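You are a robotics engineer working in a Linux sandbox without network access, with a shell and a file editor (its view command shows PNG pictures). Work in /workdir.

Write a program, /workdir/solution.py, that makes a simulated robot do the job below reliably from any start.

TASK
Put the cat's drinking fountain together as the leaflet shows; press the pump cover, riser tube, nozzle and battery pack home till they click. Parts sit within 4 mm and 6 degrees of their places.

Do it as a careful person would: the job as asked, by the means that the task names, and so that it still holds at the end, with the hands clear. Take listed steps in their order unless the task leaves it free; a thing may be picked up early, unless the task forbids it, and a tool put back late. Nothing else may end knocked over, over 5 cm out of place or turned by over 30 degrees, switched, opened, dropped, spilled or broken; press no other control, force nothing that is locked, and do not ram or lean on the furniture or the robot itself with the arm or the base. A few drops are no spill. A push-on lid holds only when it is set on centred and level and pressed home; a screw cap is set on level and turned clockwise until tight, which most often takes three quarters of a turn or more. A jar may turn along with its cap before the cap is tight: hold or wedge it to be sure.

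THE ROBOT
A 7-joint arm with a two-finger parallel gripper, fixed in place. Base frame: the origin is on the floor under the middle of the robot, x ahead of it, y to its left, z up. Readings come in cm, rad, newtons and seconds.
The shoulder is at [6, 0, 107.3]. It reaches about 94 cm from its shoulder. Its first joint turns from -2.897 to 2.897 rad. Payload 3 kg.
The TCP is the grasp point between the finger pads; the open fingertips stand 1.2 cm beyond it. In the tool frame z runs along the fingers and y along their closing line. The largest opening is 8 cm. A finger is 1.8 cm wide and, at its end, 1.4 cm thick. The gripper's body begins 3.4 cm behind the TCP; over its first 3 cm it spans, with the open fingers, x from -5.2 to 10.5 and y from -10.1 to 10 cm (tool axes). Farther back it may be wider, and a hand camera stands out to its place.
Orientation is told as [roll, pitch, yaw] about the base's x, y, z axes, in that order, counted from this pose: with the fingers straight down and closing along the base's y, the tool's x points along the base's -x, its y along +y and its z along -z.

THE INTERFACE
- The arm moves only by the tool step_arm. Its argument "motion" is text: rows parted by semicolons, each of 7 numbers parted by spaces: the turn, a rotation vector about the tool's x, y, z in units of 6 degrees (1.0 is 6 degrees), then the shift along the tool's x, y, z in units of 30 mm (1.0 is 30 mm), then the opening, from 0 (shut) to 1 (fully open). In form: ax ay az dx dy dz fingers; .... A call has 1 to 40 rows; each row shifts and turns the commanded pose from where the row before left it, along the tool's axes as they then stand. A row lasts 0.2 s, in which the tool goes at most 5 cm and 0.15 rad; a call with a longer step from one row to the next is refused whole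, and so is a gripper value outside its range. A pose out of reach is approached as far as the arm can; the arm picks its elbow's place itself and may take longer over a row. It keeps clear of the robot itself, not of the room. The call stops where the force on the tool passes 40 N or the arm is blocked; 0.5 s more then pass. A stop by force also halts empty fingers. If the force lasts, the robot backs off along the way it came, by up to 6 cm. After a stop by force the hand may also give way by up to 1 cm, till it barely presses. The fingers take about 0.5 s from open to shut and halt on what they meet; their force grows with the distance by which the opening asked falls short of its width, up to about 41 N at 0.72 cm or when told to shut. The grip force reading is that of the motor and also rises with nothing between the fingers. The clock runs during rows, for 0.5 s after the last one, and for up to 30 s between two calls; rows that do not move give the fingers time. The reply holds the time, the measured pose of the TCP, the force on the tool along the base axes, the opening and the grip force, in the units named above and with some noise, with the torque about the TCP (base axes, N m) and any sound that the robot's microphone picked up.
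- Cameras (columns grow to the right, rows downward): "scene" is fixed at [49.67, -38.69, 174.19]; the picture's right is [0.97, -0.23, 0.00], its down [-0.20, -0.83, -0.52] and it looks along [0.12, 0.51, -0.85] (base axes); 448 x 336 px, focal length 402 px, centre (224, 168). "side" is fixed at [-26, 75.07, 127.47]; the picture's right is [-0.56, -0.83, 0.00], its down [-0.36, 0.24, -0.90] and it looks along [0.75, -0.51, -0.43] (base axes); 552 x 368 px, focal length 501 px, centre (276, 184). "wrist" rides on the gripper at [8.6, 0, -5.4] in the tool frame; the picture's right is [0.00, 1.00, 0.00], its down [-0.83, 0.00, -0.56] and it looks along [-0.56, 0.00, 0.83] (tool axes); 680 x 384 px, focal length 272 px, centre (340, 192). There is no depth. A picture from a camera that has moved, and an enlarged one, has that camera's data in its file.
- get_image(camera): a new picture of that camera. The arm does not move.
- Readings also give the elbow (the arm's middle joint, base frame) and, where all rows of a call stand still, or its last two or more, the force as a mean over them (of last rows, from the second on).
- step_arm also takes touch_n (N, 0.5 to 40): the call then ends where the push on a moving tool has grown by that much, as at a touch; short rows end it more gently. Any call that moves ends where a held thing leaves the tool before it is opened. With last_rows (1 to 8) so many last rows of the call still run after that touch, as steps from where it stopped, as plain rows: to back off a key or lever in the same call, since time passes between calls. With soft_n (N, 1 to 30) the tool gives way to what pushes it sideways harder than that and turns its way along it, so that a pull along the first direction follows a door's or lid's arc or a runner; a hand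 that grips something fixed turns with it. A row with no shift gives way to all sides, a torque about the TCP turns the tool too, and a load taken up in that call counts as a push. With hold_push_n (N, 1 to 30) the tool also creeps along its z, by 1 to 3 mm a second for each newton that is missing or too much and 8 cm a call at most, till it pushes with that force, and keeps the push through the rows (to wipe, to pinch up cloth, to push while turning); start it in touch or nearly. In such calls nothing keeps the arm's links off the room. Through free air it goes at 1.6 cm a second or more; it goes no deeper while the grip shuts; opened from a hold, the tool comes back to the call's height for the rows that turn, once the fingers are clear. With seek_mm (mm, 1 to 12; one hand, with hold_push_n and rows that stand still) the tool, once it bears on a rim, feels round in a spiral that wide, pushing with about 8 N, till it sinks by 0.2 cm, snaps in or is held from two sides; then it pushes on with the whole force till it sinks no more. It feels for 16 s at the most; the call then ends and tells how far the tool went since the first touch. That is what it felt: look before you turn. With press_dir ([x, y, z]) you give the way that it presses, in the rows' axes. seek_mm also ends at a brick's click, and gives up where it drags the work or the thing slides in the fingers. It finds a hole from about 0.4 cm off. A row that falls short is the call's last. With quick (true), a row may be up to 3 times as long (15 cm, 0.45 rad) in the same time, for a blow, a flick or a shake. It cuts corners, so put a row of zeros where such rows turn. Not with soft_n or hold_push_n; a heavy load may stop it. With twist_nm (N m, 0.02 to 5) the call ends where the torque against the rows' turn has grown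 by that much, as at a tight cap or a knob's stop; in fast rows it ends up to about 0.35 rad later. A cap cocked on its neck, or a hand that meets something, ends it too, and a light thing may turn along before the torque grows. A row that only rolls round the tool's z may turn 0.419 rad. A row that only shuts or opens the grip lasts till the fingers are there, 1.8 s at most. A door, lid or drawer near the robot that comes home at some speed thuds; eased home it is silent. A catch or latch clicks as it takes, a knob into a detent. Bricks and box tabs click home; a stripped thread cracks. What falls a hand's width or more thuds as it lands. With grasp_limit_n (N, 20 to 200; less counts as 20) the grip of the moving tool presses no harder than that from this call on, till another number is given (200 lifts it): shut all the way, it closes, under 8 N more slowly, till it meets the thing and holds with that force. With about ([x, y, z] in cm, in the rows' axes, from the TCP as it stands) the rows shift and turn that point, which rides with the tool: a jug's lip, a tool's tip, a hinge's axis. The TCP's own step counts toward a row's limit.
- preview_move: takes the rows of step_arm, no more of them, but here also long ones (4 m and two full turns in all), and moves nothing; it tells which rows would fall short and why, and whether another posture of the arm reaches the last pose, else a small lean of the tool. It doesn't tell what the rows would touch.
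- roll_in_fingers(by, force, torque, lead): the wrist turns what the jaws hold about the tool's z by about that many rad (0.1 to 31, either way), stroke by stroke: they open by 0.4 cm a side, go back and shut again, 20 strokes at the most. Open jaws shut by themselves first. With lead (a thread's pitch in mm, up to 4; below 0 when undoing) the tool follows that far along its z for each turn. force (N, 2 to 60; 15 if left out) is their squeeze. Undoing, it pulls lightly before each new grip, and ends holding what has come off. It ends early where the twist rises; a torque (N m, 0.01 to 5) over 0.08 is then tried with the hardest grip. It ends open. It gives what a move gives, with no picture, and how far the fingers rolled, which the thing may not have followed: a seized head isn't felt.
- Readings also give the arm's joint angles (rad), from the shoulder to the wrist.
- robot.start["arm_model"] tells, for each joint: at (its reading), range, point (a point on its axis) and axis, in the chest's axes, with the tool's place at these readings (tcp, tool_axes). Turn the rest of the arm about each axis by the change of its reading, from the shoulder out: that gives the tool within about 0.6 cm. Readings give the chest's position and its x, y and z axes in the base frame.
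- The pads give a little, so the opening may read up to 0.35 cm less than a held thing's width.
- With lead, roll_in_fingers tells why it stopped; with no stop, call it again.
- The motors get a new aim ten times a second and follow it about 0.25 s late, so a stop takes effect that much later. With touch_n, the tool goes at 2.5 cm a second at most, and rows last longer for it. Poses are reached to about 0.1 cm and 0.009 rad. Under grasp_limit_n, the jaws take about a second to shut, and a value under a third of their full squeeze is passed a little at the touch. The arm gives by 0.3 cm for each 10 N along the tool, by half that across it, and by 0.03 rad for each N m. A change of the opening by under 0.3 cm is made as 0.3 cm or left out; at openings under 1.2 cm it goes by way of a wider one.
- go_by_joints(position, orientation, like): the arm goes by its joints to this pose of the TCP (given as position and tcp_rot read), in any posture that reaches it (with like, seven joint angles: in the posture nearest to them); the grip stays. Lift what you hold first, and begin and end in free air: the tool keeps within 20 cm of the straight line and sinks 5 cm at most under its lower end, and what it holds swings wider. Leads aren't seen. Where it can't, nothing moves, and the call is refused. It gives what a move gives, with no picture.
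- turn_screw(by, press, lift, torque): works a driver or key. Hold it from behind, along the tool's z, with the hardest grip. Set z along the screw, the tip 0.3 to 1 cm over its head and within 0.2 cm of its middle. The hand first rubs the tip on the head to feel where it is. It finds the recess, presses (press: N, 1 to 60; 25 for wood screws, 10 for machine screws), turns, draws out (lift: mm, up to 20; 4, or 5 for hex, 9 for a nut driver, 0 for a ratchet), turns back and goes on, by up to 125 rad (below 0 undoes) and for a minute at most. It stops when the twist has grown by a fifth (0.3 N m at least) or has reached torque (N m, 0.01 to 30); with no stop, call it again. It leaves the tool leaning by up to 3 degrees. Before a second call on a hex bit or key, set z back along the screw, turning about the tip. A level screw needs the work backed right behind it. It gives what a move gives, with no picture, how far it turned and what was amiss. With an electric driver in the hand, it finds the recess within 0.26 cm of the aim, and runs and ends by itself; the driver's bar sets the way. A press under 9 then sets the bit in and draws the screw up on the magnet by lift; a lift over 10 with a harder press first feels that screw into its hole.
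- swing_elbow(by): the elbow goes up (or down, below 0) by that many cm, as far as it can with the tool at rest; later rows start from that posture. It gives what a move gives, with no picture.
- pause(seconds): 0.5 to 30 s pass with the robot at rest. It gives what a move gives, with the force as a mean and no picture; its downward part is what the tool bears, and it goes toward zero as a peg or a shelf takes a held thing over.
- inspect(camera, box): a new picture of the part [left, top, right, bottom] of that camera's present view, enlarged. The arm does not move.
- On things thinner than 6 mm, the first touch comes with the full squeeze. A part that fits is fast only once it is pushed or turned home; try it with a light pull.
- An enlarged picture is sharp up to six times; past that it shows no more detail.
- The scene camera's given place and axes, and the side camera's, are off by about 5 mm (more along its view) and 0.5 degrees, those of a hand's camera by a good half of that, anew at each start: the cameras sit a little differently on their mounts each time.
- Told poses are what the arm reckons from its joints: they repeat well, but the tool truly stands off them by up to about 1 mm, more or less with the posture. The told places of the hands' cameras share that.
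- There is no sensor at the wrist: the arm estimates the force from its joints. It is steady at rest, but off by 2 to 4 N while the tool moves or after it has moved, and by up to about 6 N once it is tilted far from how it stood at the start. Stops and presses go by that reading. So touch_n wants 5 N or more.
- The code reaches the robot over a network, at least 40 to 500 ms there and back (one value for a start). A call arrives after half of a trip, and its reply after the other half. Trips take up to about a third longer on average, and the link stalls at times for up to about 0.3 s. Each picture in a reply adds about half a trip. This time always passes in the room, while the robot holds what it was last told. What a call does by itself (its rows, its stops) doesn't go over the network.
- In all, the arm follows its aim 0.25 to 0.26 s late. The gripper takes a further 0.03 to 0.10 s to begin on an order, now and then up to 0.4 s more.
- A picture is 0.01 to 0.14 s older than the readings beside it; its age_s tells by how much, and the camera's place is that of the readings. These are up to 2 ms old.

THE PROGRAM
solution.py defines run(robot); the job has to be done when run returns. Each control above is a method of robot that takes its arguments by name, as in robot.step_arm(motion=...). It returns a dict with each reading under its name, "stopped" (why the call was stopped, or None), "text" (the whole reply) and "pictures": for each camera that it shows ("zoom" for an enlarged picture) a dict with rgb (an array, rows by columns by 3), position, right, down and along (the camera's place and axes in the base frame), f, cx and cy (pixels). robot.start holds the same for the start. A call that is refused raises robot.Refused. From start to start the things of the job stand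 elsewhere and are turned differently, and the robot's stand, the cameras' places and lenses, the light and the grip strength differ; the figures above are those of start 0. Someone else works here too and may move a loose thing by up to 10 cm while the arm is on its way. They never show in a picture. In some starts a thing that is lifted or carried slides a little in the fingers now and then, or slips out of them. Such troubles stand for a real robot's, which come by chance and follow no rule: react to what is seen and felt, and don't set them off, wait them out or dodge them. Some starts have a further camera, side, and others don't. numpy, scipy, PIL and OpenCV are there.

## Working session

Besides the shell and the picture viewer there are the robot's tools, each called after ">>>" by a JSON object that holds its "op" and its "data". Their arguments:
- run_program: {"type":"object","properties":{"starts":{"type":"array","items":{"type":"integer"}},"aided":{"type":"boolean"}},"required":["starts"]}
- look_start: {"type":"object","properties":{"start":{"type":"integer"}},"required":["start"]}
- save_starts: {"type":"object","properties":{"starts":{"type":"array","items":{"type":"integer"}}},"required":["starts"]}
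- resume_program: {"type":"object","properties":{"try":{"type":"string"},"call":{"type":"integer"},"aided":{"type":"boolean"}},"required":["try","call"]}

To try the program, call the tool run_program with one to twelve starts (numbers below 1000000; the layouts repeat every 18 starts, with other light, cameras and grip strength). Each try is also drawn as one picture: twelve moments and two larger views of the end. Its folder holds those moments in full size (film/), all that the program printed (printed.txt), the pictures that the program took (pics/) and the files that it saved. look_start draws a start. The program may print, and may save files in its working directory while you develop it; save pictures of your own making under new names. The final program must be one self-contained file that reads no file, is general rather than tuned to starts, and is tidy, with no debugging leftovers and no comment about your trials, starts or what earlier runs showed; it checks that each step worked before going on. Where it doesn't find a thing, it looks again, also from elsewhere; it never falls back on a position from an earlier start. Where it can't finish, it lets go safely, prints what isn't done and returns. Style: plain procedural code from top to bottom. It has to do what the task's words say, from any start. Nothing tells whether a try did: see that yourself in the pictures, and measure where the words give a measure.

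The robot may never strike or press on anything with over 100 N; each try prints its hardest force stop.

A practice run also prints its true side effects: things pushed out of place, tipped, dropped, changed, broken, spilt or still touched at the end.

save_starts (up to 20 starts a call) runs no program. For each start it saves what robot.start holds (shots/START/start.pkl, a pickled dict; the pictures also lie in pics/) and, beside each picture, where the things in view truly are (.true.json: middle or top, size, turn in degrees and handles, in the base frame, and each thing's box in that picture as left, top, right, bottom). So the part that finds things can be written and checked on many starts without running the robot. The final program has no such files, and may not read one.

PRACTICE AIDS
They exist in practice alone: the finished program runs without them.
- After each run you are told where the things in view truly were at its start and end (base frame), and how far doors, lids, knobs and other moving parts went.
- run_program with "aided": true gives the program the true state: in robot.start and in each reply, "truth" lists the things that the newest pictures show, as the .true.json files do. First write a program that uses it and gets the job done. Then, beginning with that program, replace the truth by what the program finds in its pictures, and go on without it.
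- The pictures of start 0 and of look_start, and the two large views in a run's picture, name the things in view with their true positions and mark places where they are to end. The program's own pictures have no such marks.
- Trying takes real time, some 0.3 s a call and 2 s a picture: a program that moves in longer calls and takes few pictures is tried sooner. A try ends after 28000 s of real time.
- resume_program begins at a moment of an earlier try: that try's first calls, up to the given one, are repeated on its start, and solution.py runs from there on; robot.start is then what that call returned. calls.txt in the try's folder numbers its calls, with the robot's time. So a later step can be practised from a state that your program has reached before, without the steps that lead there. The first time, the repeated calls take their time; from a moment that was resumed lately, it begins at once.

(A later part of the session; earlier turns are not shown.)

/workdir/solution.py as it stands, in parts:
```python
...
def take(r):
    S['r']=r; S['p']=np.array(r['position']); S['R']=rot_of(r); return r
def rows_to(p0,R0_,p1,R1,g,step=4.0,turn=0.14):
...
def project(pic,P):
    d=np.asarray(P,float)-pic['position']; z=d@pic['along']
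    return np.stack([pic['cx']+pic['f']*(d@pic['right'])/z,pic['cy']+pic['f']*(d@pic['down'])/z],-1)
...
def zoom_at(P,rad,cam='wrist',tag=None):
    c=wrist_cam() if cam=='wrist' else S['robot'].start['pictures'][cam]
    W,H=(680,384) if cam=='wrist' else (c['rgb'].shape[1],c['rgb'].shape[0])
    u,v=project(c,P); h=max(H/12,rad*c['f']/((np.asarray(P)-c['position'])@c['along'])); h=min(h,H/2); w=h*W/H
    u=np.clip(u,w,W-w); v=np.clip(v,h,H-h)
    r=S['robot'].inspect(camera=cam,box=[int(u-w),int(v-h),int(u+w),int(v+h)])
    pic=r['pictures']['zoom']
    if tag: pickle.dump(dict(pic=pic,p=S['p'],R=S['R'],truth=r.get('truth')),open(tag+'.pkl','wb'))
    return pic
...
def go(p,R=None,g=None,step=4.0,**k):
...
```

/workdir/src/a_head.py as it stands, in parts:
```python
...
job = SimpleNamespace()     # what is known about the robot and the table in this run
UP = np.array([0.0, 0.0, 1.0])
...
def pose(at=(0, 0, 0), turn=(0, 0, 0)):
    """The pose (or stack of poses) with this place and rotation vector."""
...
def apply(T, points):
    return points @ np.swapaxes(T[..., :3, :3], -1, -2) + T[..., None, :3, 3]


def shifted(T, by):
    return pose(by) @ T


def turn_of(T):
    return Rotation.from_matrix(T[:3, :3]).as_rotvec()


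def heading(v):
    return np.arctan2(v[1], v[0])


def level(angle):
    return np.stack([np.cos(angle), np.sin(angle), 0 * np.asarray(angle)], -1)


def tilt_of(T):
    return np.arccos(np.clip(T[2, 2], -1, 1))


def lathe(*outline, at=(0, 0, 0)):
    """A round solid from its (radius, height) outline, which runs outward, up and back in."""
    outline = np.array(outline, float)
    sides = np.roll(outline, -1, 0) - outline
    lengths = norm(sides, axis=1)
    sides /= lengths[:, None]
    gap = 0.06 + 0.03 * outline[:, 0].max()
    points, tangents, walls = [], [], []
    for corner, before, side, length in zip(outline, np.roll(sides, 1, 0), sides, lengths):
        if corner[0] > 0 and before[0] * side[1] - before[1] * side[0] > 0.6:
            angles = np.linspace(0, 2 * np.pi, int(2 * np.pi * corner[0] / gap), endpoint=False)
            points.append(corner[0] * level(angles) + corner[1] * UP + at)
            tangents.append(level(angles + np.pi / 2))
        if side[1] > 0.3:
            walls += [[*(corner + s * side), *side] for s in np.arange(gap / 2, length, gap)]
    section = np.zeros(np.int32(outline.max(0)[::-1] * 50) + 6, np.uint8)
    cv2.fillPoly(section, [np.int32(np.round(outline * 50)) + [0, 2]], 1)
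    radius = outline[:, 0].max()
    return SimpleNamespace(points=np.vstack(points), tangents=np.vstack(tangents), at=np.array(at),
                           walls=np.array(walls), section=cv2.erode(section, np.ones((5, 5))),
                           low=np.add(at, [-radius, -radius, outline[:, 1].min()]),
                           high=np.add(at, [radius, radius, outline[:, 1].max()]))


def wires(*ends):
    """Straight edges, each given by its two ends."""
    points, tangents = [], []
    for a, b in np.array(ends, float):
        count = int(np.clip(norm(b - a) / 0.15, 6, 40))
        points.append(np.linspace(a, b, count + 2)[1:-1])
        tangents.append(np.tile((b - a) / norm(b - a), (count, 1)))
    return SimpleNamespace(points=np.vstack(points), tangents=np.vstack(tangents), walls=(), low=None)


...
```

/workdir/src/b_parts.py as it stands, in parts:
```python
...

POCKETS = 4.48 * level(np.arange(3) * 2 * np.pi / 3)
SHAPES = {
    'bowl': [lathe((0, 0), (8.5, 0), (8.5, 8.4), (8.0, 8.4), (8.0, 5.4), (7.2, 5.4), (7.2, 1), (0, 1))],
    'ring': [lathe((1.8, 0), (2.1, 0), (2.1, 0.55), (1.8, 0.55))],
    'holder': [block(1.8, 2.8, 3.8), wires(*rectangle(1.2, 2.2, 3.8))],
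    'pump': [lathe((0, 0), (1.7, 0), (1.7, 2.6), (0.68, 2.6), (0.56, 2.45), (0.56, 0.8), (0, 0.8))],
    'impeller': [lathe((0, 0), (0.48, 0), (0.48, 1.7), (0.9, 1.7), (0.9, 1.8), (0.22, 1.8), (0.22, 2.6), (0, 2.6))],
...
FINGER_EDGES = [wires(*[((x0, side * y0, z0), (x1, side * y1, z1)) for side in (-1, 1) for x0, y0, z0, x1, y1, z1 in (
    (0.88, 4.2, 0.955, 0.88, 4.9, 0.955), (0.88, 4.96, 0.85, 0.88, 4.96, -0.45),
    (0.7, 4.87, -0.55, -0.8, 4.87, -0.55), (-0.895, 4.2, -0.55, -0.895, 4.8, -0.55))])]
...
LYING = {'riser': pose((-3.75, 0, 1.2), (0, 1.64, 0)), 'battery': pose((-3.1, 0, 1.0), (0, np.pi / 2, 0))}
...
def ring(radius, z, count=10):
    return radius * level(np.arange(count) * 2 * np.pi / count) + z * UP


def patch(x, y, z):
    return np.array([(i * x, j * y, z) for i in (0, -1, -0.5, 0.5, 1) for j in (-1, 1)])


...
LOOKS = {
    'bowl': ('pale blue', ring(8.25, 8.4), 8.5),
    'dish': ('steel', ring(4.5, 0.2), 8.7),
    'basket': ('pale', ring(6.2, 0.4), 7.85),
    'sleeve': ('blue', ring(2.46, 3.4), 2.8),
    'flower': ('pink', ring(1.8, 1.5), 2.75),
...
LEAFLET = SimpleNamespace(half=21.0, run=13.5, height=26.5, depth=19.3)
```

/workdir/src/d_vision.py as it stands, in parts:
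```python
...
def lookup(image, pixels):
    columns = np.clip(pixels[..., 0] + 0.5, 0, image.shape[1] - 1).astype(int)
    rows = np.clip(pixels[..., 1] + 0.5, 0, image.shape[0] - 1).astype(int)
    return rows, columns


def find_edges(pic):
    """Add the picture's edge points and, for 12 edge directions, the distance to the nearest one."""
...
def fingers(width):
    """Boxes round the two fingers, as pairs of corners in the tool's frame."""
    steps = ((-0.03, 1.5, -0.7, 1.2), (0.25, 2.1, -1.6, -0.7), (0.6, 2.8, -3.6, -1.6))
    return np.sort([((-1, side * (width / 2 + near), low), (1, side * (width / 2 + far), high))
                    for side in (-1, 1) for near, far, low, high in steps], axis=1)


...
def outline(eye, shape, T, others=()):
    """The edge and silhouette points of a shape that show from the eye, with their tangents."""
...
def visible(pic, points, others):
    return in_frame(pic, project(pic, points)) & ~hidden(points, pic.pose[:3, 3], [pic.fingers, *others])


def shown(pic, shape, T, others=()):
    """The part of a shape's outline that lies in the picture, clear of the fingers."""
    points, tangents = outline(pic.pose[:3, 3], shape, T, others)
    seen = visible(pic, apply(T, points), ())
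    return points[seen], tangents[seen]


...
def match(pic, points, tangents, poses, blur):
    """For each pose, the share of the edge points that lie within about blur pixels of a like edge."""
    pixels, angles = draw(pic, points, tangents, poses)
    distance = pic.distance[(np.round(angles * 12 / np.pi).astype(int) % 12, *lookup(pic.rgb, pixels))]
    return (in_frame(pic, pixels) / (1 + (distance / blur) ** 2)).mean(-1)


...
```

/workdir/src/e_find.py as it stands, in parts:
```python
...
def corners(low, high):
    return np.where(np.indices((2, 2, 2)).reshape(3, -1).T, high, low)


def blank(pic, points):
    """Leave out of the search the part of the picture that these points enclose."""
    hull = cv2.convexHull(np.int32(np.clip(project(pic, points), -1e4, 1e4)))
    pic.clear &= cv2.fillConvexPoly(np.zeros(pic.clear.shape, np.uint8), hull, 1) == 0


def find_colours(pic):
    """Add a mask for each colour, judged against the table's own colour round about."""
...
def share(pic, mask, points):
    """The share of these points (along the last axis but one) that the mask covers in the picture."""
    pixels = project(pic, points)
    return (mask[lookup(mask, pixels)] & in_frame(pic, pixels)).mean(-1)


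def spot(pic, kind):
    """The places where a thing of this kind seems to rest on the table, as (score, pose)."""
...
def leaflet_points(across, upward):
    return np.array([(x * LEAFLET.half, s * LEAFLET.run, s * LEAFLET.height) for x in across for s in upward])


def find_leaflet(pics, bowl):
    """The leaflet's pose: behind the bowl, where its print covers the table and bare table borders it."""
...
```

View /workdir/tmp/a.png

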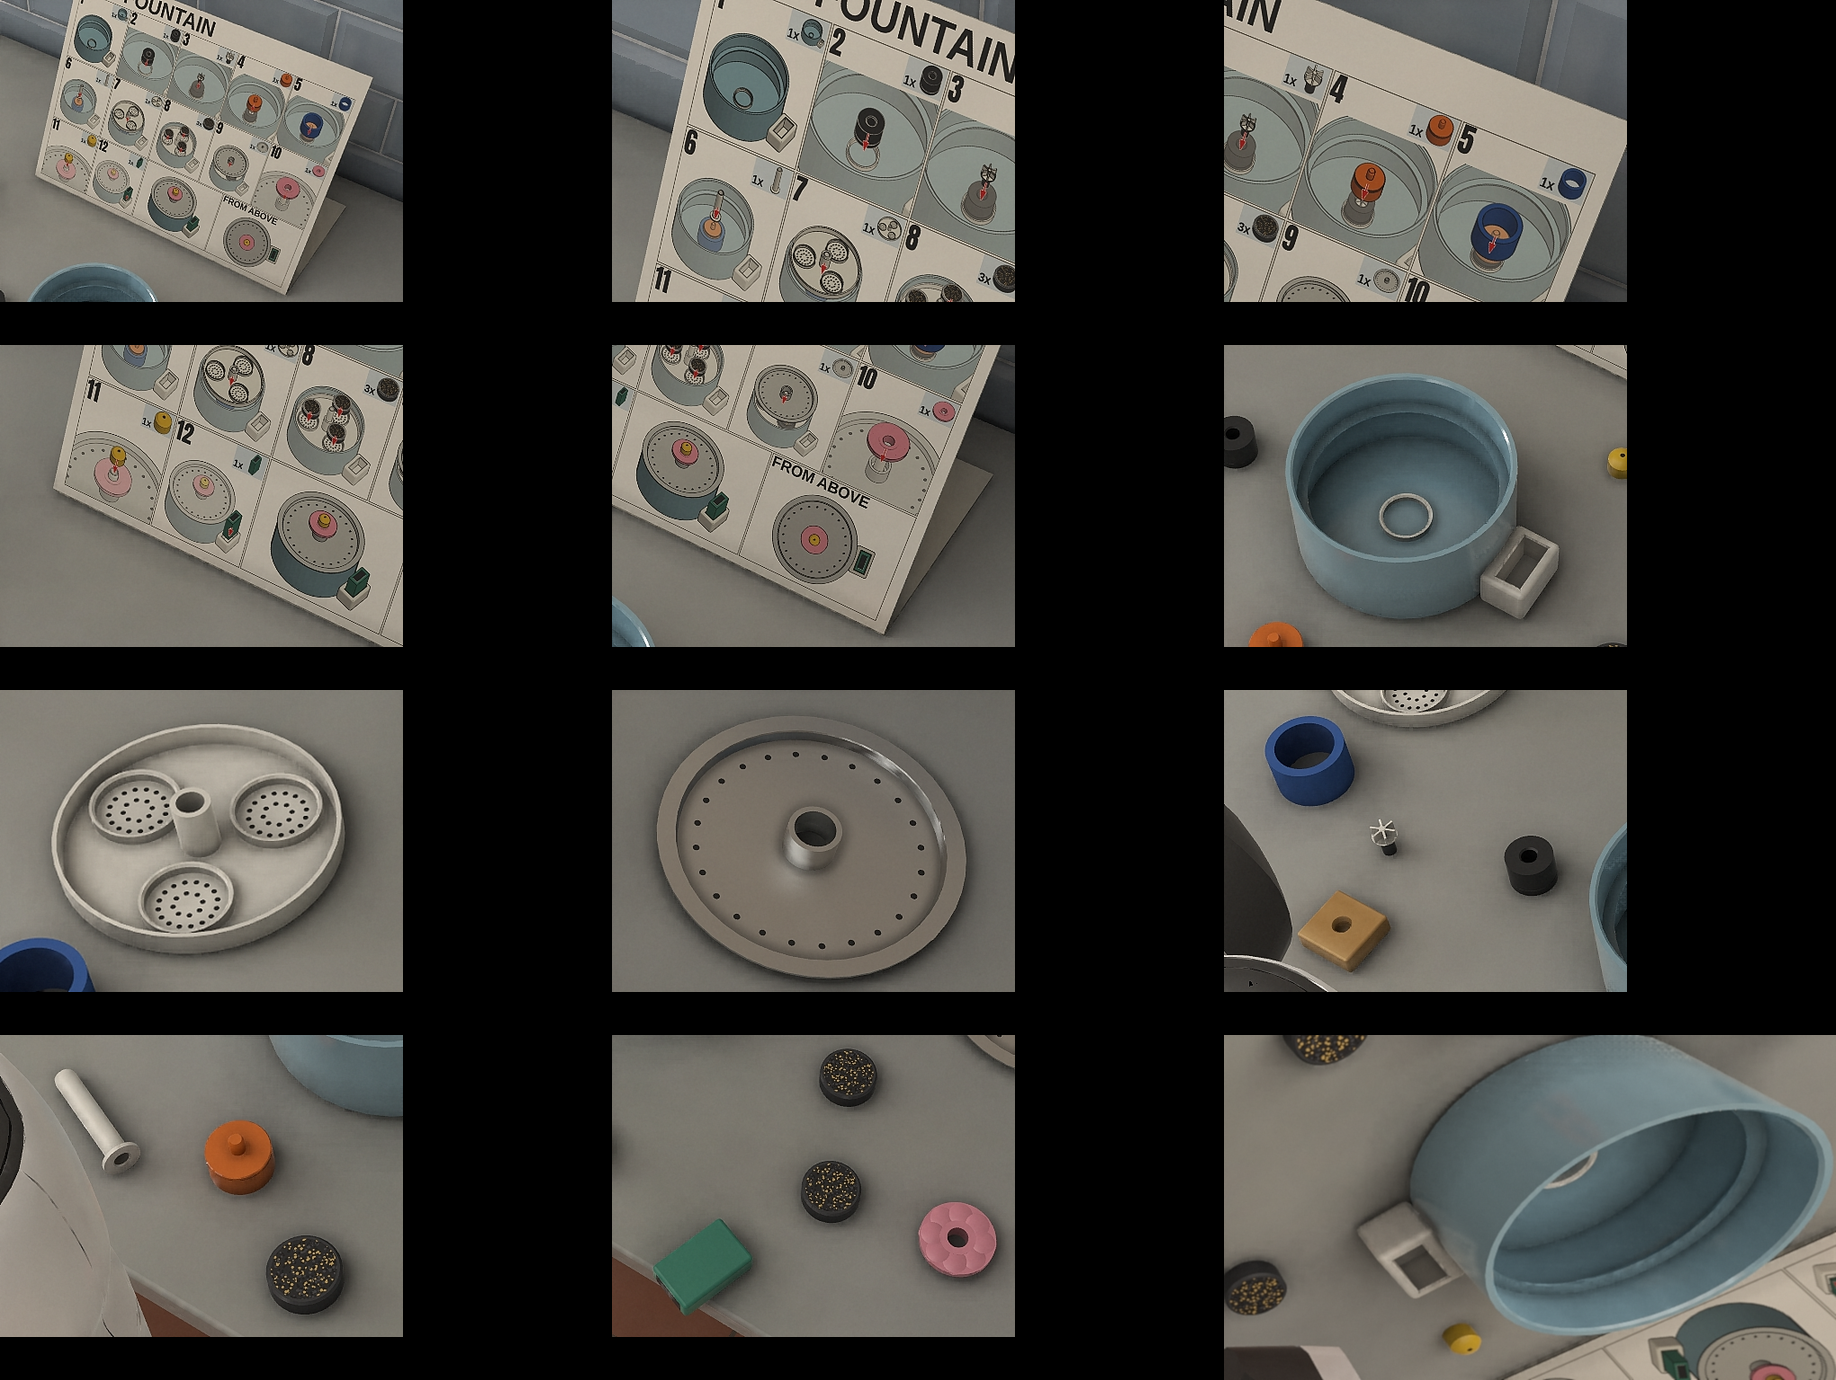

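```bash
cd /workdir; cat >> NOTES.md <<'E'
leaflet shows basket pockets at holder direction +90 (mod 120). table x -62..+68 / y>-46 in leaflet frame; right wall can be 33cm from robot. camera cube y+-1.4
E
cat >> src/b_parts.py <<'E'

# How a standing part is held: the height of the fingertips above its foot, and its width there.
# The second grip, lower down, serves to move a part that is hard to get at.
GRIPS = {
    'pump': ((2.12, 3.4), (0.9, 3.4)), 'impeller': ((2.05, 1.8), (1.3, 1.8)), 'cover': ((2.2, 0.96), (0.7, 4.0)),
    'sleeve': ((2.4, 5.6), (1.5, 5.6)), 'riser': ((5.3, 1.4),) * 2, 'basket': ((1.6, 2.2),) * 2,
    'filter': ((0.7, 4.4),) * 2, 'dish': ((0.8, 3.0),) * 2, 'flower': ((0.6, 5.5),) * 2,
    'nozzle': ((0.3, 2.2),) * 2, 'battery': ((4.6, 4.0),) * 2,
}

# The leaflet's steps in their order: what a part goes onto, its seat's height above the table,
# and how far above the seat the two first meet.
STEPS = {
    'pump': ('bowl', 1.0, 0.55), 'impeller': ('pump', 1.8, 1.8), 'cover': ('pump', 2.8, 1.6),
    'sleeve': ('cover', 1.0, 3.9), 'riser': ('cover', 4.9, 1.2), 'basket': ('riser', 5.4, 7.0),
    'filter': ('basket', 5.7, 0.5), 'dish': ('riser', 7.6, 4.8), 'flower': ('riser', 9.8, 2.6),
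    'nozzle': ('riser', 11.6, 0.8), 'battery': ('holder', 0.3, 3.5),
}
CLICKS = ('cover', 'riser', 'nozzle', 'battery')
HOLDER = pose((10.3, 0, 0))
E
python3 - <<'E'
s=open('/workdir/src/b_parts.py').read()
s=s.replace("""(7.2, 1), (0, 1))],
    'ring': [lathe((1.8, 0), (2.1, 0), (2.1, 0.55), (1.8, 0.55))],""","""(7.2, 1), (0, 1)),
             lathe((1.8, 1), (2.1, 1), (2.1, 1.55), (1.8, 1.55))],""")
s=s.replace("POCKETS = 4.48 * level(np.arange(3) * 2 * np.pi / 3)","POCKETS = 4.48 * level(np.pi / 2 + np.arange(3) * 2 * np.pi / 3)")
open('/workdir/src/b_parts.py','w').write(s)
E
cat > src/c_arm.py <<'E'


# ---------------------------------------------------------------- moving the arm

DOWN = pose(turn=(0, np.pi, 0))


def hand_at(at, yaw, lean=0.0):
    """The hand with its camera behind it as seen along yaw, and its fingers leaning forward by lean."""
    return pose(at, yaw * UP) @ pose(turn=(0, -lean, 0)) @ DOWN


def bearing(point):
    return heading(point - job.shoulder)


def hand_values(T):
    """A hand pose as place, lean and roll of the wrist, with the roll counted within the last joint's range."""
    local = pose(turn=-bearing(T[:3, 3]) * UP) @ T @ DOWN
    axis = np.cross(UP, local[:3, 2])
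    lean = axis * tilt_of(local) / max(norm(axis), 1e-9)
    roll = heading((pose(turn=-lean) @ local)[:3, 0])
    return np.r_[T[:3, 3], lean, (roll + 2.36) % (2 * np.pi) - 2.36]


def between(start, end, pace=4.0, turn=0.13):
    """Hand poses, one for each row, on the straight way from start to end."""
    first, last = hand_values(start), hand_values(end)

    def poses(shares):
        v = first + shares[:, None] * (last - first)
        facing = pose(v[:, :3], heading((v[:, :3] - job.shoulder).T)[:, None] * UP)
        return facing @ pose(0 * v[:, :3], v[:, 3:6]) @ pose(0 * v[:, :3], v[:, 6:] * UP) @ DOWN

    shares = np.linspace(0, 1, 61)
    steps = inv(poses(shares[:-1])) @ poses(shares[1:])
    turns = Rotation.from_matrix(steps[:, :3, :3]).magnitude()
    rows = np.r_[0, np.cumsum(np.maximum(norm(steps[:, :3, 3], axis=1) / pace, turns / turn) + 1e-6)]
    return list(poses(np.interp(np.linspace(0, rows[-1], int(rows[-1]) + 2)[1:], rows, shares)))


def motion(start, poses):
    rows = []
    for T in poses:
        step = job.offset @ inv(start) @ T @ inv(job.offset)
        rows.append(' '.join('%.4f' % v for v in (*turn_of(step) / np.radians(6), *step[:3, 3] / 3, job.opening / 8)))
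        start = T
    return ';'.join(rows)


def note(reply):
    told = pose(reply['position'], Rotation.from_euler('xyz', reply['tcp_rot']).as_rotvec()) @ DOWN
    job.tool, job.width = told @ job.offset, reply['width']
    job.clicked |= any(word in str(reply.get('heard')) for word in ('snap', 'click'))
    return reply


def send(poses, **options):
    """Run the rows that lead through these poses. Returns why they were stopped, or None."""
    for first in range(0, len(poses), 40):
        stopped = note(job.robot.step_arm(motion=motion(job.aim, poses[first:first + 40]), **options))['stopped']
        job.aim = job.tool if stopped else poses[first:first + 40][-1]
        if stopped:
            return stopped
    return None


def check_hold():
    if job.held and job.width < 0.5 * job.held.width:
        raise RuntimeError('it slipped out of the fingers')


def move(goal, pace=4.0):
    """Take the hand straight to a pose through free air."""
    for _ in range(4):
        stopped = send(between(job.aim, goal, pace))
        check_hold()
        if stopped and 'left the tool' not in stopped:
            raise RuntimeError('the arm was stopped: ' + stopped)
        miss = inv(job.aim) @ job.tool
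        close = norm(miss[:3, 3]) < 0.16 and norm(turn_of(miss)) < 0.02
        job.aim = job.aim @ pose(0.25 * miss[:3, 3], 0.25 * turn_of(miss)) if close else job.tool
        if close and not stopped:
            return
    if norm(job.tool[:3, 3] - goal[:3, 3]) > 0.4:
        raise RuntimeError('the hand did not get there')


def rise(by, pace=4.0):
    move(shifted(job.aim, by * UP), pace)


def lower(goal, pace=0.3, touch=6):
    """Go toward a pose till something is felt. Returns how far short of it the hand ended."""
    for _ in range(4):
        stopped = send(between(job.aim, goal, pace), touch_n=touch)
        check_hold()
        if not stopped or 'left the tool' not in stopped:
            break
    return norm(job.tool[:3, 3] - goal[:3, 3])


def set_fingers(opening):
    job.opening = float(np.clip(opening, 0, 8))
    send([job.aim])


def press():
    """Push straight down, harder and harder, till there is a click. Returns whether there was one."""
    down = [float(v) for v in -job.tool[2, :3]]
    for force in (12, 17, 22, 26, 30):
        if not job.clicked:
            send([job.aim] * 10, hold_push_n=force, press_dir=down)
            job.aim = job.tool
    return job.clicked
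E
cat > src/f_plan.py <<'E'


# ---------------------------------------------------------------- keeping clear of things

CELL, SPAN = 0.25, 120.0
# Boxes round the gripper's body, the box behind it, the camera, its bracket and the wrist.
HAND_BOXES = (((-2, -10.2, -10), (2, 10.2, -3.4)), ((-5.2, -1.4, -8.4), (-2, 1.4, -4.9)),
              ((7.9, -1.4, -8.5), (10.9, 1.4, -6.4)), ((8.5, -1.4, -6.4), (9.9, 1.4, -5.3)),
              ((2, -0.5, -10), (8, 0.5, -7.5)), ((-4.5, -4.5, -16), (4.5, 4.5, -11)), ((-6, -6, -27), (6, 6, -17)))


def box_points(boxes, gap):
    points = []
    for low, high in boxes:
        grid = np.stack(np.meshgrid(*[np.linspace(a, b, int((b - a) / gap) + 2) for a, b in zip(low, high)]), -1)
        points.append(grid[((grid == low) | (grid == high)).any(-1)])
    return np.vstack(points)


HAND = np.vstack([box_points(HAND_BOXES[:-2], 1.1), box_points(HAND_BOXES[-2:], 2.5)])


def cells(points):
    return (points[..., :2] - job.shoulder[:2] + SPAN) / CELL


def relief(*without):
    """Maps of the height of all that stands on the table, widened by a tight and by an ample margin."""
    top = np.zeros((int(2 * SPAN / CELL),) * 2, np.float32)

    def fill(points, height, hole=None):
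        area = cv2.fillConvexPoly(np.zeros(top.shape, np.uint8), cv2.convexHull(np.int32(cells(points) + 0.5)), 1)
        if hole is not None:
            cv2.fillConvexPoly(area, np.int32(cells(hole) + 0.5), 0)
        np.maximum(top, height, out=top, where=area > 0)

    for thing in job.things:
        if thing.pose is None or any(thing is other for other in without):
            continue
        for piece in SHAPES[thing.kind]:
            if piece.outline is None or tilt_of(thing.pose) > 0.3:
                points = apply(thing.pose, piece.points)
                fill(points, points[:, 2].max())
                continue
            for (outer, z0), (inner, z1) in zip(piece.outline, np.roll(piece.outline, -1, 0)):
                if inner < outer:
                    rims = [apply(thing.pose, ring(r, max(z0, z1), 48) + piece.at) for r in (outer, inner - 0.1)]
                    fill(rims[0], rims[0][:, 2].max(), rims[1] if inner > 2 else None)
    if job.leaflet is not None:
        for share_up in np.linspace(0, 1, 25)[:-1]:
            low, high = (-LEAFLET.half, share_up * LEAFLET.run, 0), (LEAFLET.half, LEAFLET.depth, 0)
            fill(apply(job.leaflet, corners(low, high)), job.table + (share_up + 0.04) * LEAFLET.height)
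    return [cv2.dilate(top, cv2.getStructuringElement(cv2.MORPH_ELLIPSE, (size, size))) for size in (5, 13)]


def headroom(heights, poses, points):
    """How far each point, carried to each pose, stands above the height map."""
    placed = apply(poses, points)
    return placed[..., 2] - heights[lookup(heights, cells(placed))]


def strain(poses):
    """A cost for hand poses near the end of the arm's reach or the wrist's roll; infinite beyond them."""
    along = poses[:, :3, 2]
    out = poses[:, :3, 3] - 21.0 * along - job.shoulder
    across = out - (out * along).sum(1, keepdims=True) * along
    stretch = norm(out - 8.8 * across / norm(across, axis=1, keepdims=True), axis=1)
    roll = np.array([hand_values(T)[6] for T in poses])
    cost = 0.3 * np.maximum(stretch - 67, 0) + 0.1 * np.maximum(30 - stretch, 0) + 0.1 * abs(roll)
    cost += 3 * np.maximum(abs(roll - 0.785) - 2.6, 0)
    return np.where((stretch < 71.3) & (abs(roll - 0.785) < 2.95), cost, np.inf)


def risk(maps, poses, opening=None):
    """A cost for hand poses that come near something; infinite where they would touch it."""
    points = HAND if opening is None else np.vstack([HAND, box_points(fingers(opening), 0.6)])
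    cost = strain(poses)
    live = np.flatnonzero(np.isfinite(cost))
    heights = apply(poses[live], HAND)[..., 2].min(1) - job.table
    touching = (headroom(maps[0], poses[live], points).min(1) < 0.1) | (heights < 0.5)
    near = (headroom(maps[1], poses[live], points) < 0.8).sum(1)
    cost[live] += np.where(touching, np.inf, 0.25 * np.sqrt(near) + np.maximum(1.5 - heights, 0))
    return cost


def way_to(goal):
    """The corners of a way to a pose: up, across above everything, and down."""
    load = apply(job.hold, SHAPES[job.held.kind][0].points[::4]) if job.held else np.zeros((0, 3))
    points = np.vstack([HAND, box_points(fingers(job.opening), 1.0), load])
    heights = np.maximum(relief(job.held)[1], job.table)
    across = np.array([job.aim, *between(job.aim, goal, 1.5, 0.1)])
    z = (across[:, 2, 3] - headroom(heights, across, points).min(1)).max() + 2.0
    z = max(z, min(job.aim[2, 3], goal[2, 3]))
    return [shifted(T, max(z - T[2, 3], 0) * UP) for T in (job.aim, goal)] + [goal]


def reachable(*poses):
    """Whether the arm can follow the way to the first of these poses, and on through the others."""
    way = [job.aim, *way_to(poses[0]), *poses[1:]]
    rows = [T for a, b in zip(way, way[1:]) for T in between(a, b, 15, 0.3)]
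    return 'fall short' not in job.robot.preview_move(motion=motion(job.aim, rows))['text']


def travel(goal):
    for corner in way_to(goal):
        if abs(corner - job.aim).max() > 0.05:
            move(corner)


def cheapest(poses, costs, lift=0.0):
    """The index of the cheapest hand pose that the arm reaches from above, or None."""
    for index in np.argsort(costs, kind='stable')[:12]:
        if np.isfinite(costs[index]) and reachable(shifted(poses[index], lift * UP), poses[index]):
            return index
    return None
E
cat > src/g_look.py <<'E'


# ---------------------------------------------------------------- looking

def camera_of(raw):
    axes = Rotation.from_matrix(np.array([raw['right'], raw['down'], raw['along']]).T)
    return pose(raw['position'], axes.as_rotvec())


def picture(points=None):
    """A wrist picture, enlarged round these points if any are given."""
    if points is None:
        raw = job.robot.get_image(camera='wrist')['pictures']['wrist']
    else:
        lens = job.robot.start['pictures']['wrist']
        size = np.array(lens['rgb'].shape[1::-1])
        whole = SimpleNamespace(pose=job.tool @ inv(job.offset) @ job.mount @ job.mount_error,
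                                f=lens['f'], centre=np.array([lens['cx'], lens['cy']]))
        pixels = np.clip(project(whole, points), 0, size)
        half = size * np.clip((np.ptp(pixels, axis=0) / size).max() * 0.5, 0.1, 0.5)
        middle = np.clip((pixels.min(0) + pixels.max(0)) / 2, half, size - half)
        box = [int(v) for v in np.r_[middle - half, middle + half]]
        raw = job.robot.inspect(camera='wrist', box=box)['pictures']['zoom']
    tool = camera_of(raw) @ inv(job.mount) @ job.offset
    boxes = [SimpleNamespace(low=low, high=high, section=None) for low, high in fingers(job.width)]
    pic = SimpleNamespace(rgb=raw['rgb'], pose=camera_of(raw) @ job.mount_error, f=raw['f'], tool=tool, width=job.width,
                          centre=np.array([raw['cx'], raw['cy']]) - 0.5, fingers=(boxes, tool))
    find_edges(pic)
    return pic


def around(kind, T, margin):
    """Points that enclose a thing with a margin, to frame a picture of it."""
    points = apply(T, SHAPES[kind][0].points[::3])
    return np.vstack([points + margin * side for side in ring(1, 0, 4)])


def look_at(point, distance, lean=-0.45, rolls=(0.0, 0.8, -0.8)):
    """Aim the wrist camera at a point from as near as can be to the given lean and roll of the hand."""
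    poses, costs = [], []
    for roll in rolls:
        for other in lean + np.arange(-3, 7) * 0.14:
            T = hand_at((0, 0, 0), bearing(point) + roll, other)
            poses.append(shifted(T, point - apply(T @ job.mount, distance * UP[None])[0]))
            costs.append(3 * abs(other - lean) + 0.5 * abs(roll - rolls[0]))
    poses = np.array(poses)
    costs += risk(relief(), shifted(poses, -2 * UP), 8) + 0.2 * np.maximum(32 - norm(poses[:, :2, 3] - job.shoulder[:2], axis=1), 0)
    best = cheapest(poses, costs)
    if best is None:
        raise RuntimeError('there is no way to look there')
    travel(poses[best])


def named(kind):
    return next(thing for thing in job.things if thing.kind == kind)


def middle_of(thing):
    points = apply(thing.pose, SHAPES[thing.kind][0].points)
    return (points.min(0) + points.max(0)) / 2


def others_than(*things):
    return [(SHAPES[other.kind], other.pose) for other in job.things
            if other.pose is not None and not any(other is thing for thing in (*things, job.held))]


def overview(point, distance=42):
    look_at(point, distance)
    pic = picture()
    find_colours(pic)
    return pic


def sightings(pics, kind):
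    """Where the pictures show a thing of this kind, the surest place first."""
    rest = inv(LYING.get(kind, np.eye(4)))
    seen = sorted((found for pic in pics for found in spot(pic, kind)), key=lambda found: -found[0])
    places = []
    while seen:
        same = [norm((T @ rest - seen[0][1] @ rest)[:3, 3]) < 1.5 for _, T in seen]
        scores = [score for (score, _), alike in zip(seen, same) if alike] + [0]
        if scores[0] > 0.42:
            places.append((scores[0] + 0.25 * scores[1], seen[0][1]))
        seen = [found for found, alike in zip(seen, same) if not alike]
    return [T for _, T in sorted(places, key=lambda place: -place[0])]


def blank_fountain(pic):
    bowl = named('bowl').pose
    blank(pic, apply(bowl, np.vstack([ring(8.7, 0, 24), ring(8.8, 8.4, 24)])))
    if named('holder').pose is not None:
        blank(pic, apply(named('holder').pose, corners((-2, -3, 0), (2, 3, 3.9))))
    if job.leaflet is not None:
        blank(pic, apply(job.leaflet, leaflet_points((-1.03, 1.03), (-0.01, 1))))


def take_stock(pics):
    """Note where the pictures show the loose things, and mark those that they show as seen."""
    for pic in pics:
        blank_fountain(pic)
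    for thing in job.things:
        thing.seen = False
    for kind in list(LOOKS)[1:]:
        loose = [thing for thing in job.things if thing.kind == kind and not thing.fitted]
        places = [SimpleNamespace(kind=kind, pose=T) for T in sightings(pics, kind)] if loose else []
        for other in (thing for thing in job.things if thing.seen):
            reach = LOOKS[other.kind][2] + 0.5 * min(LOOKS[kind][2], 2)
            places = [place for place in places if norm((middle_of(place) - middle_of(other))[:2]) > reach]
        for limit in (2.5, 14, np.inf):
            for thing in (thing for thing in loose if not thing.seen):
                old = None if thing.pose is None else middle_of(thing)
                in_view = old is not None and any(share(pic, pic.clear, old + ring(2, 0)) > 0.9 for pic in pics)
                if (limit == 14 and not in_view) or (limit == np.inf) != (old is None):
                    continue
                near = [place for place in places if old is None or norm(middle_of(place) - old) < limit]
                if near:
                    thing.pose, thing.seen = near[0].pose, True
                    places = [place for place in places if place is not near[0]]


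def find_bowl():
    """Find the bowl, beginning where the scene camera looks, and the leaflet behind it."""
    scene = camera_of(job.robot.start['pictures']['scene'])
    job.middle = scene[:3, 3] + scene[:3, 2] * (job.table - scene[2, 3]) / scene[2, 2]
    for turn, radius in ((0, 55), (0, 65), (0, 42), (0.35, 50), (-0.35, 50)):
        places = sightings([overview(job.shoulder * (1, 1, 0) + radius * level(bearing(job.middle) + turn) + job.table * UP)], 'bowl')
        if places:
            break
    else:
        raise RuntimeError('the bowl is not to be seen')
    named('bowl').pose = places[0]
    job.middle = places[0][:3, 3]
    pics = [overview(job.middle + 5 * level(bearing(job.middle)) + side * level(bearing(job.middle) + np.pi / 2))
            for side in (-14, 14)]
    for pic in pics:
        blank_fountain(pic)
    job.leaflet = find_leaflet(pics, job.middle)
    job.views += pics


def calibrate():
    """Look at the bowl from four sides to learn how the camera truly sits, then at the open fingers."""
    bowl = named('bowl')
    pics, terms, sums = [], [np.diag(1 / np.array([9, 9, 0.1, 0.4, 0.4, 0.4, 0.005, 0.005, 0.005]))], [np.zeros(9)]
    for roll, lean, distance in ((-1.5, -0.1, 23), (0, -0.5, 28), (0, -0.05, 20), (1.55, -0.1, 23), (3.1, -0.15, 22)):
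        look_at(bowl.pose[:3, 3] + 5 * UP, distance, lean, (roll,))
        pics.append(picture(around('bowl', bowl.pose, 3)))
        T, quality = fit(pics[-1], SHAPES['bowl'], bowl.pose, (1.5, 1.5, 1.5, 0.02, 0.02, 0), frame=shifted(bowl.pose, 7 * UP))
        for height in (1, 8.4) if quality > 0.45 else ():
            seen, axes = apply(T, height * UP[None])[0], pics[-1].pose[:3, :3]
            terms.append(np.c_[np.eye(3), -axes, np.cross(np.eye(3), seen - pics[-1].pose[:3, 3]) @ axes] / 0.05)
            sums.append((seen - height * UP - bowl.pose[:3, 3]) / 0.05)
    if len(terms) < 7:
        raise RuntimeError('the bowl could not be measured')
    answer = np.linalg.lstsq(np.vstack(terms), np.concatenate(sums), rcond=None)[0]
    job.table += answer[2]
    bowl.pose = shifted(bowl.pose, answer[:3])
    job.mount_error = pose(answer[3:6], answer[6:])
    for pic in pics + job.views:
        pic.pose = pic.pose @ job.mount_error
    find_holder(pics)
    pic = picture(apply(job.tool, corners((-1.3, -6, -1), (1.3, 6, 1.5))))
    pic.fingers = ((), pic.tool)
    T, quality = fit(pic, FINGER_EDGES, pic.tool, (0.25, 0.25, 0.25, 0, 0, 0), frame=pic.tool)
    if quality > 0.5:
        job.offset = inv(pic.tool) @ T
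        job.aim, job.tool = job.aim @ job.offset, job.tool @ job.offset


def find_holder(pics):
    """Turn the bowl's pose till the battery holder on its side is where the pictures show it."""
    bowl, turns = named('bowl'), np.arange(0, 2 * np.pi, 0.015)
    scores = np.zeros(len(turns))
    for part in np.array_split(np.arange(len(turns)), 30):
        poses = pose(np.tile(bowl.pose[:3, 3], (len(part), 1)), turns[part, None] * UP) @ HOLDER
        for pic in pics:
            points, tangents = shown(pic, SHAPES['holder'], poses[len(part) // 2], [(SHAPES['bowl'], bowl.pose)])
            if len(points):
                scores[part] += len(points) * (match(pic, points, tangents, poses, 2.0) - 0.2)
    bowl.pose = pose(bowl.pose[:3, 3], turns[scores.argmax()] * UP)
    named('holder').pose = bowl.pose @ HOLDER


def survey():
    """Look the table over in front of the leaflet; for what is still missing, look again from nearer by."""
    wide = [(x, -24, 42) for x in (-36, -12, 12, 36)]
    close = [(x, y, 30) for x, y in ((38, -36), (13, -36), (-13, -36), (-38, -36), (-38, -10), (-13, -10), (13, -10), (38, -10))]
    pics = []
    for views in (wide, close):
        for x, y, distance in views:
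            try:
                pics.append(overview(apply(job.leaflet, np.array([[x, y, 0]]))[0], distance))
            except RuntimeError as trouble:
                print('A view was left out:', trouble)
        take_stock(pics)
        if all(thing.pose is not None for thing in job.things if thing.kind in STEPS):
            break
    job.views += pics


def turn_basket(pic, T, others):
    """The basket's pose, turned so that its pockets lie where the picture shows them."""
    points, tangents = outline(pic.pose[:3, 3], SHAPES['basket'][1:], T, others)
    poses = T @ pose(np.zeros((140, 3)), np.arange(-70, 70)[:, None] * 0.015 * UP)
    return poses[match(pic, points, tangents, poses, 3.0).argmax()]


def patch_end(pic, T):
    """+1 if the battery's black patch shows at its top, -1 if at its foot, 0 if neither end shows well."""
    for sign, z in ((1, 6.2), (-1, 0)):
        face = apply(T, patch(0.35, 0.9, z))
        toward = pic.pose[:3, 3] - face[0]
        if sign * toward @ T[:3, 2] > 0.25 * norm(toward) and visible(pic, face, others_than(named('battery'))).mean() > 0.7:
            red, green, _ = np.median(pic.rgb[lookup(pic.rgb, project(pic, face))], 0) + 3.0
            return sign if green < 1.35 * red else -sign
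    return 0


def measure(thing, reach):
    """Measure a thing that rests where it is thought to be, within reach cm. Returns whether it is there."""
    kind, others = thing.kind, others_than(thing)
    pic = picture(around(kind, thing.pose, reach))
    turning = 0.2 if kind in ('battery', 'basket') or tilt_of(thing.pose) > 1 else 0
    guesses, pivot = [thing.pose], pose(middle_of(thing))
    about_turn = pivot @ pose(turn=np.pi * UP) @ inv(pivot)
    if kind == 'riser' and turning:
        guesses.append(about_turn @ thing.pose)
    if kind == 'basket':
        guesses = [turn_basket(pic, fit(pic, SHAPES[kind][:1], thing.pose, (reach, reach, 0, 0, 0, 0), others)[0], ())]
    T, quality = max((fit(pic, SHAPES[kind], T, (reach, reach, 0, 0, 0, turning), others, pivot) for T in guesses),
                     key=lambda result: result[1])
    if quality < 0.45:
        return False
    thing.pose = T
    if kind == 'battery' and patch_end(pic, T) < 0:
        thing.pose = T @ pose((0, 0, 6.2), (np.pi, 0, 0))
    return True


def locate(thing):
    """Find a loose part where it was last seen, near there, or else anywhere on the table."""
    for _ in range(2):
        if thing.pose is None:
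            survey()
        if thing.pose is None:
            break
        for _ in range(2):
            before = middle_of(thing)
            pic = overview(before, 32 if LOOKS[thing.kind][2] > 7 else 28)
            if tilt_of(thing.pose) > 1 or thing.kind not in LYING:
                take_stock([pic])
            if norm(middle_of(thing) - before) < 4:
                break
        if measure(thing, 1.2):
            return
        thing.pose = None
    raise RuntimeError('it is not to be found')
E
cat > src/h_job.py <<'E'


# ---------------------------------------------------------------- picking up and putting down

def grip_at(tip, yaw, lean, place=(0, 0)):
    """The hand with its pads centred over a place and the lowest corner of its fingertips at a height."""
    T = hand_at((*place, tip + 0.9 * np.cos(lean) + 0.75 * abs(np.sin(lean))), yaw, lean)
    return T @ pose((0, 0, -0.3))


def grips_for(thing, onward):
    """Ways to hold a part as (hand pose in its frame, opening, width, cost).

    Those that lead onward let a standing part be fitted and a lying one be stood up; the others only move it.
    """
    kind = thing.kind
    if tilt_of(thing.pose) > 1:
        frame, width, tip = inv(LYING[kind]), *{'riser': (1.4, 0.12), 'battery': (4.0, 0.2)}[kind]
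        if onward:
            return [(frame @ grip_at(tip, np.pi, lean, (2.2, 0)), width + 1.8, width, abs(lean - 0.26)) for lean in (0.26, 0.15)]
        sides = [(0, width, 1.05)] if kind == 'riser' else [(0, width, 0.3), (np.pi / 2, 6.2, 0.1)]
        return [(frame @ grip_at(tip + 0.1, side + flip + skew, lean, (along, 0)),
                 (across + 1.8 * abs(np.sin(skew))) / np.cos(skew) + 1.6, across, 3 * abs(skew) + 2 * abs(lean) + 0.3 * abs(along))
                for side, across, most in sides for flip in (0, np.pi) for skew in np.arange(-7, 8) * 0.15 if abs(skew) <= most
                for lean in (0, -0.25, 0.25, -0.5, -0.7) for along in ((0, -1.5, 1.5) if side == 0 else (0,))]
    tip, width = GRIPS[kind][0 if onward else 1]
    yaws = (0, np.pi) if kind == 'battery' else np.arange(24) * np.pi / 12
    leans = (0, 0.15, -0.15, 0.3, -0.3, 0.45, -0.45, -0.6, -0.75)
    if onward:
        leans = leans[:7] if kind in ('basket', 'filter', 'dish', 'flower') else leans[:5] if kind == 'battery' else (0,)
    return [(grip_at(tip, yaw, lean), width + 1.5, width, 4 * abs(lean)) for yaw in yaws for lean in leans]


def seat_of(thing):
    """The pose in which a part belongs, on the part that takes it as that was last measured."""
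    mate, height, entry = STEPS[thing.kind]
    T = named(mate).pose
    if thing.kind == 'filter':
        place = apply(T, POCKETS)[sum(other.fitted for other in job.things if other.kind == 'filter')]
    else:
        place = apply(T, (job.table + height + entry - T[2, 3]) * UP[None])[0]
    return pose((*place[:2], job.table + height), heading(named('holder').pose[:3, 0]) * UP)


def seatings(thing, grip, maps):
    """The turns in which a part so held may go onto its seat: the hand's poses, the turns and their costs."""
    count = {'basket': 3, 'battery': 2}.get(thing.kind, 24)
    turns = pose(np.zeros((count, 3)), np.arange(count)[:, None] * 2 * np.pi / count * UP)
    seat = seat_of(thing)
    hands = seat @ turns @ grip
    short = np.maximum(0.15 - headroom(maps[0], hands, HAND).min(1), 0)
    costs = risk(maps, shifted(hands, short[:, None] * UP)) + np.where(short < 1.1, short, np.inf)
    costs += strain(shifted(hands, (STEPS[thing.kind][2] + 3) * UP))
    if thing.kind == 'filter':
        askew = abs(hands[:, :3, 1] @ level(heading(seat[:3, 3] - named('basket').pose[:3, 3])))
        costs += np.where(askew < 0.3, 2 * askew, np.inf)
    return hands, turns, costs


def choose_grip(thing, onward):
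    """The best grip on a part that keeps the hand clear of everything, or None."""
    grips, maps = grips_for(thing, onward), relief(thing)
    hands = thing.pose @ np.array([grip[0] for grip in grips])
    openings = np.minimum([grip[1] for grip in grips], 8)
    costs = np.array([grip[3] for grip in grips], float)
    for opening in set(openings):
        costs[openings == opening] += risk(maps, hands[openings == opening], opening)
    if onward and tilt_of(thing.pose) < 1:
        order = np.argsort(costs)
        costs[order[30:]] = np.inf
        for index in order[:30][np.isfinite(costs[order[:30]])]:
            costs[index] += seatings(thing, grips[index][0], maps)[2].min()
    best = cheapest(hands, costs, 5)
    return None if best is None else grips[best][:3]


def pick(thing, grip, opening, width):
    """Look at a part once more from just above it, take it and lift it."""
    before = thing.pose
    job.opening = min(opening, 8)
    travel(shifted(before @ grip, 5 * UP))
    if not measure(thing, 0.8):
        raise RuntimeError('it is no longer where it was')
    if (thing.pose[:3, 2] @ before[:3, 2]) < 0.9:
        return False
    goal = thing.pose @ grip
    move(shifted(goal, 3 * UP))
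    if lower(goal, 0.5, 7) > 0.25 and lower(goal, 0.2, 7) > 0.25:
        raise RuntimeError('the hand met something on its way down')
    set_fingers(5.4 if thing.kind == 'sleeve' else 0)
    if abs(job.width - (width - 0.15)) > 0.5 + 0.6 * (opening > width + 2):
        raise RuntimeError('the fingers missed it')
    job.held, job.hold, thing.width = thing, inv(job.tool) @ thing.pose, width
    job.hold[1, 3] -= apply(job.hold, SHAPES[thing.kind][0].points)[:, 1].mean()
    if tilt_of(thing.pose) > 1:
        skew = np.arcsin(np.clip(job.hold[1, 2], -1, 1)) if width < 6 else 0
        job.hold = pose(turn=-np.sign(job.hold[0, 2]) * skew * UP) @ job.hold
        job.hold[1, 3] -= apply(job.hold, SHAPES[thing.kind][0].points)[:, 1].mean()
    rise(2.5, 1.0)
    return True


def measure_hold(more=np.zeros((0, 3))):
    """Measure how the part now sits in the fingers. Returns the picture, which also shows the further points."""
    kind = job.held.kind
    pic = picture(np.vstack([around(kind, job.tool @ job.hold, 0.7), more]))
    turning = 0.05 if kind == 'basket' else 0
    T, quality = fit(pic, SHAPES[kind], pic.tool @ job.hold, (0.5, 0.1, 0.7, 0.02, 0.2, turning), (), pic.tool @ pose((0, 0, 0.6)),
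                     (0.2, 0.05, 0.2, 0.01, 0.06, turning))
    if quality < 0.35:
        raise RuntimeError('it is not in the fingers as it should be')
    job.hold = inv(pic.tool) @ T
    return pic


def let_go():
    """Open the fingers a little, then lift the hand straight off the part."""
    thing, job.held = job.held, None
    thing.pose = job.tool @ job.hold
    set_fingers(job.width + 1.3)
    rise(2.5, 1.0)
    rise(4)


def bare(points):
    """Whether each point has been seen to be bare table."""
    return np.any([share(pic, pic.masks['table'], points[..., None, :]) > 0 for pic in job.views], 0)


def put_down(rest):
    """Set the held part on a free spot of the table, standing or lying as rest says."""
    thing = job.held
    maps, radius = relief(thing), LOOKS[thing.kind][2]
    spots = np.array([job.shoulder * (1, 1, 0) + r * level(bearing(job.middle) + a) + job.table * UP
                      for r in np.arange(34, 68, 3.0) for a in np.arange(-1.5, 1.5, 3.5 / r)])
    rings = spots[:, None] + np.vstack([ring(r, 0, 16) for r in np.arange(0.5, radius + 3, 1.0)])
    free = (maps[1][lookup(maps[1], cells(rings))].max(1) == 0) & (bare(rings[:, -16:]).mean(1) > 0.9)
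    spots = spots[free & (norm(spots - named('bowl').pose[:3, 3], axis=1) > 20)]
    spots = spots[np.argsort(norm(spots - job.tool[:3, 3], axis=1))]
    places = np.array([pose(spot, (bearing(spot) + turn) * UP) @ rest for spot in spots[::1 + len(spots) // 40]
                       for turn in np.arange(12) * np.pi / 6 + heading((job.tool @ job.hold @ inv(rest))[:3, 0]) * 0]).reshape(-1, 4, 4)
    if not len(places):
        raise RuntimeError('there is no free spot on the table')
    hands = places @ inv(job.hold)
    onward = grips_for(SimpleNamespace(kind=thing.kind, pose=rest), True)[0]
    costs = risk(maps, hands, thing.width + 1.5) + risk(maps, places @ onward[0], onward[1])
    costs += 0.02 * norm(places[:, :3, 3] - job.tool[:3, 3], axis=1)
    facing = (hands[:, :2, 2] * level(heading((hands[:, :3, 3] - job.shoulder).T))[:, :2]).sum(1)
    costs += np.where(hands[:, 2, 2] > -0.6, 2 * (1 + facing), 0)
    best = cheapest(hands, costs, 4)
    if best is None:
        raise RuntimeError('no free spot on the table can be reached')
    travel(shifted(hands[best], 3 * UP))
    measure_hold()
    goal = places[best] @ inv(job.hold)
    move(shifted(goal, 1.0 * UP))
    lower(shifted(goal, -0.25 * UP), 0.15)
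    let_go()
    thing.pose = places[best]


# ---------------------------------------------------------------- fitting the parts

def line_up(thing, turn, height, aside):
    """Hold the part over its seat, measuring both in one picture, till they are in line."""
    mate = named(STEPS[thing.kind][0])
    for _ in range(3):
        entry = apply(seat_of(thing), ring(2.6, STEPS[thing.kind][2]))
        pic = measure_hold(entry)
        others = others_than(mate) + [(SHAPES[thing.kind], pic.tool @ job.hold)]
        turning = 0.05 if mate.kind in ('basket', 'holder') else 0
        if thing.kind not in ('basket', 'dish'):
            T, quality = fit(pic, SHAPES[mate.kind], mate.pose, (0.4, 0.4, 0, 0, 0, turning), others, spread=(0.1, 0.1, 0, 0, 0, turning))
            if quality > 0.4:
                mate.pose = T
        goal = shifted(seat_of(thing) @ turn @ inv(job.hold), aside)
        off = (goal @ job.hold - pic.tool @ job.hold)[:2, 3]
        there = norm(off) < 0.12 and norm(turn_of(inv(goal) @ pic.tool)) < 0.02
        move(shifted(goal, height * UP), 1.0)
        if there:
            break
    return goal


def insert(thing):
    """Carry the held part to its seat, lower it in, press it home if it clicks, and let it go."""
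    maps = relief(thing)
    hands, turns, costs = seatings(thing, inv(job.hold), maps)
    entry = STEPS[thing.kind][2]
    best = cheapest(hands, costs, entry + 2)
    if best is None:
        raise RuntimeError('its seat cannot be reached with this grip')
    travel(shifted(hands[best], (entry + 1.5) * UP))
    job.clicked = False
    for aside in np.vstack([np.zeros((2, 3)), ring(0.15, 0, 6)[[0, 3, 1, 4, 2, 5]]]):
        seated = line_up(thing, turns[best], entry + 0.8, aside)
        floor = 0.12 - headroom(maps[0], seated, HAND).min()
        lower(shifted(seated, max(floor, -0.25) * UP), 0.2)
        gap = job.tool[2, 3] - seated[2, 3]
        if gap < max(floor, 0) + 0.25 or (thing.kind in CLICKS and gap < min(entry - 0.15, 0.9)):
            break
        rise(entry + 0.8 - gap, 1.0)
    else:
        raise RuntimeError('it would not go in')
    if thing.kind in CLICKS:
        press()
        rise(0.4, 0.2)
    let_go()
    thing.pose = seat_of(thing) @ turns[best]


def check_seated(thing):
    """Look whether a part sits on its seat, and note where it is."""
    set_fingers(8)
    seat = seat_of(thing)
    pic = picture(around(thing.kind, thing.pose, 1.5))
    turning = 0.1 if thing.kind in ('basket', 'battery') else 0
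    T, quality = fit(pic, SHAPES[thing.kind], thing.pose, (0.4, 0.4, 0.6, 0.1, 0.1, turning), others_than(thing),
                     spread=(0.2, 0.2, 0.2, 0.03, 0.03, turning))
    miss = T[:3, 3] - seat[:3, 3]
    good = quality > 0.35 and norm(miss[:2]) < 0.35 and abs(miss[2]) < 0.35 and tilt_of(T) < 0.09
    if good:
        level_pose = pose((*T[:2, 3], seat[2, 3]), heading(T[:3, 0]) * UP)
        thing.pose = fit(pic, SHAPES[thing.kind], level_pose, (0.2, 0.2, 0, 0, 0, turning), others_than(thing))[0]
    else:
        thing.pose = T
    return good


def advance(thing):
    """Bring a part one stage nearer to its seat: move it, stand it up or fit it."""
    locate(thing)
    lying = tilt_of(thing.pose) > 1
    grip = choose_grip(thing, True)
    onward = grip is not None
    if not onward:
        grip = choose_grip(thing, False)
    if grip is None:
        raise RuntimeError('the hand cannot get at it')
    if not pick(thing, *grip):
        return
    if lying or not onward:
        rise(4)
        measure_hold()
        put_down(LYING[thing.kind] if lying and not onward else np.eye(4))
        return
    insert(thing)
    if not check_seated(thing) or (thing.kind in CLICKS and not job.clicked):
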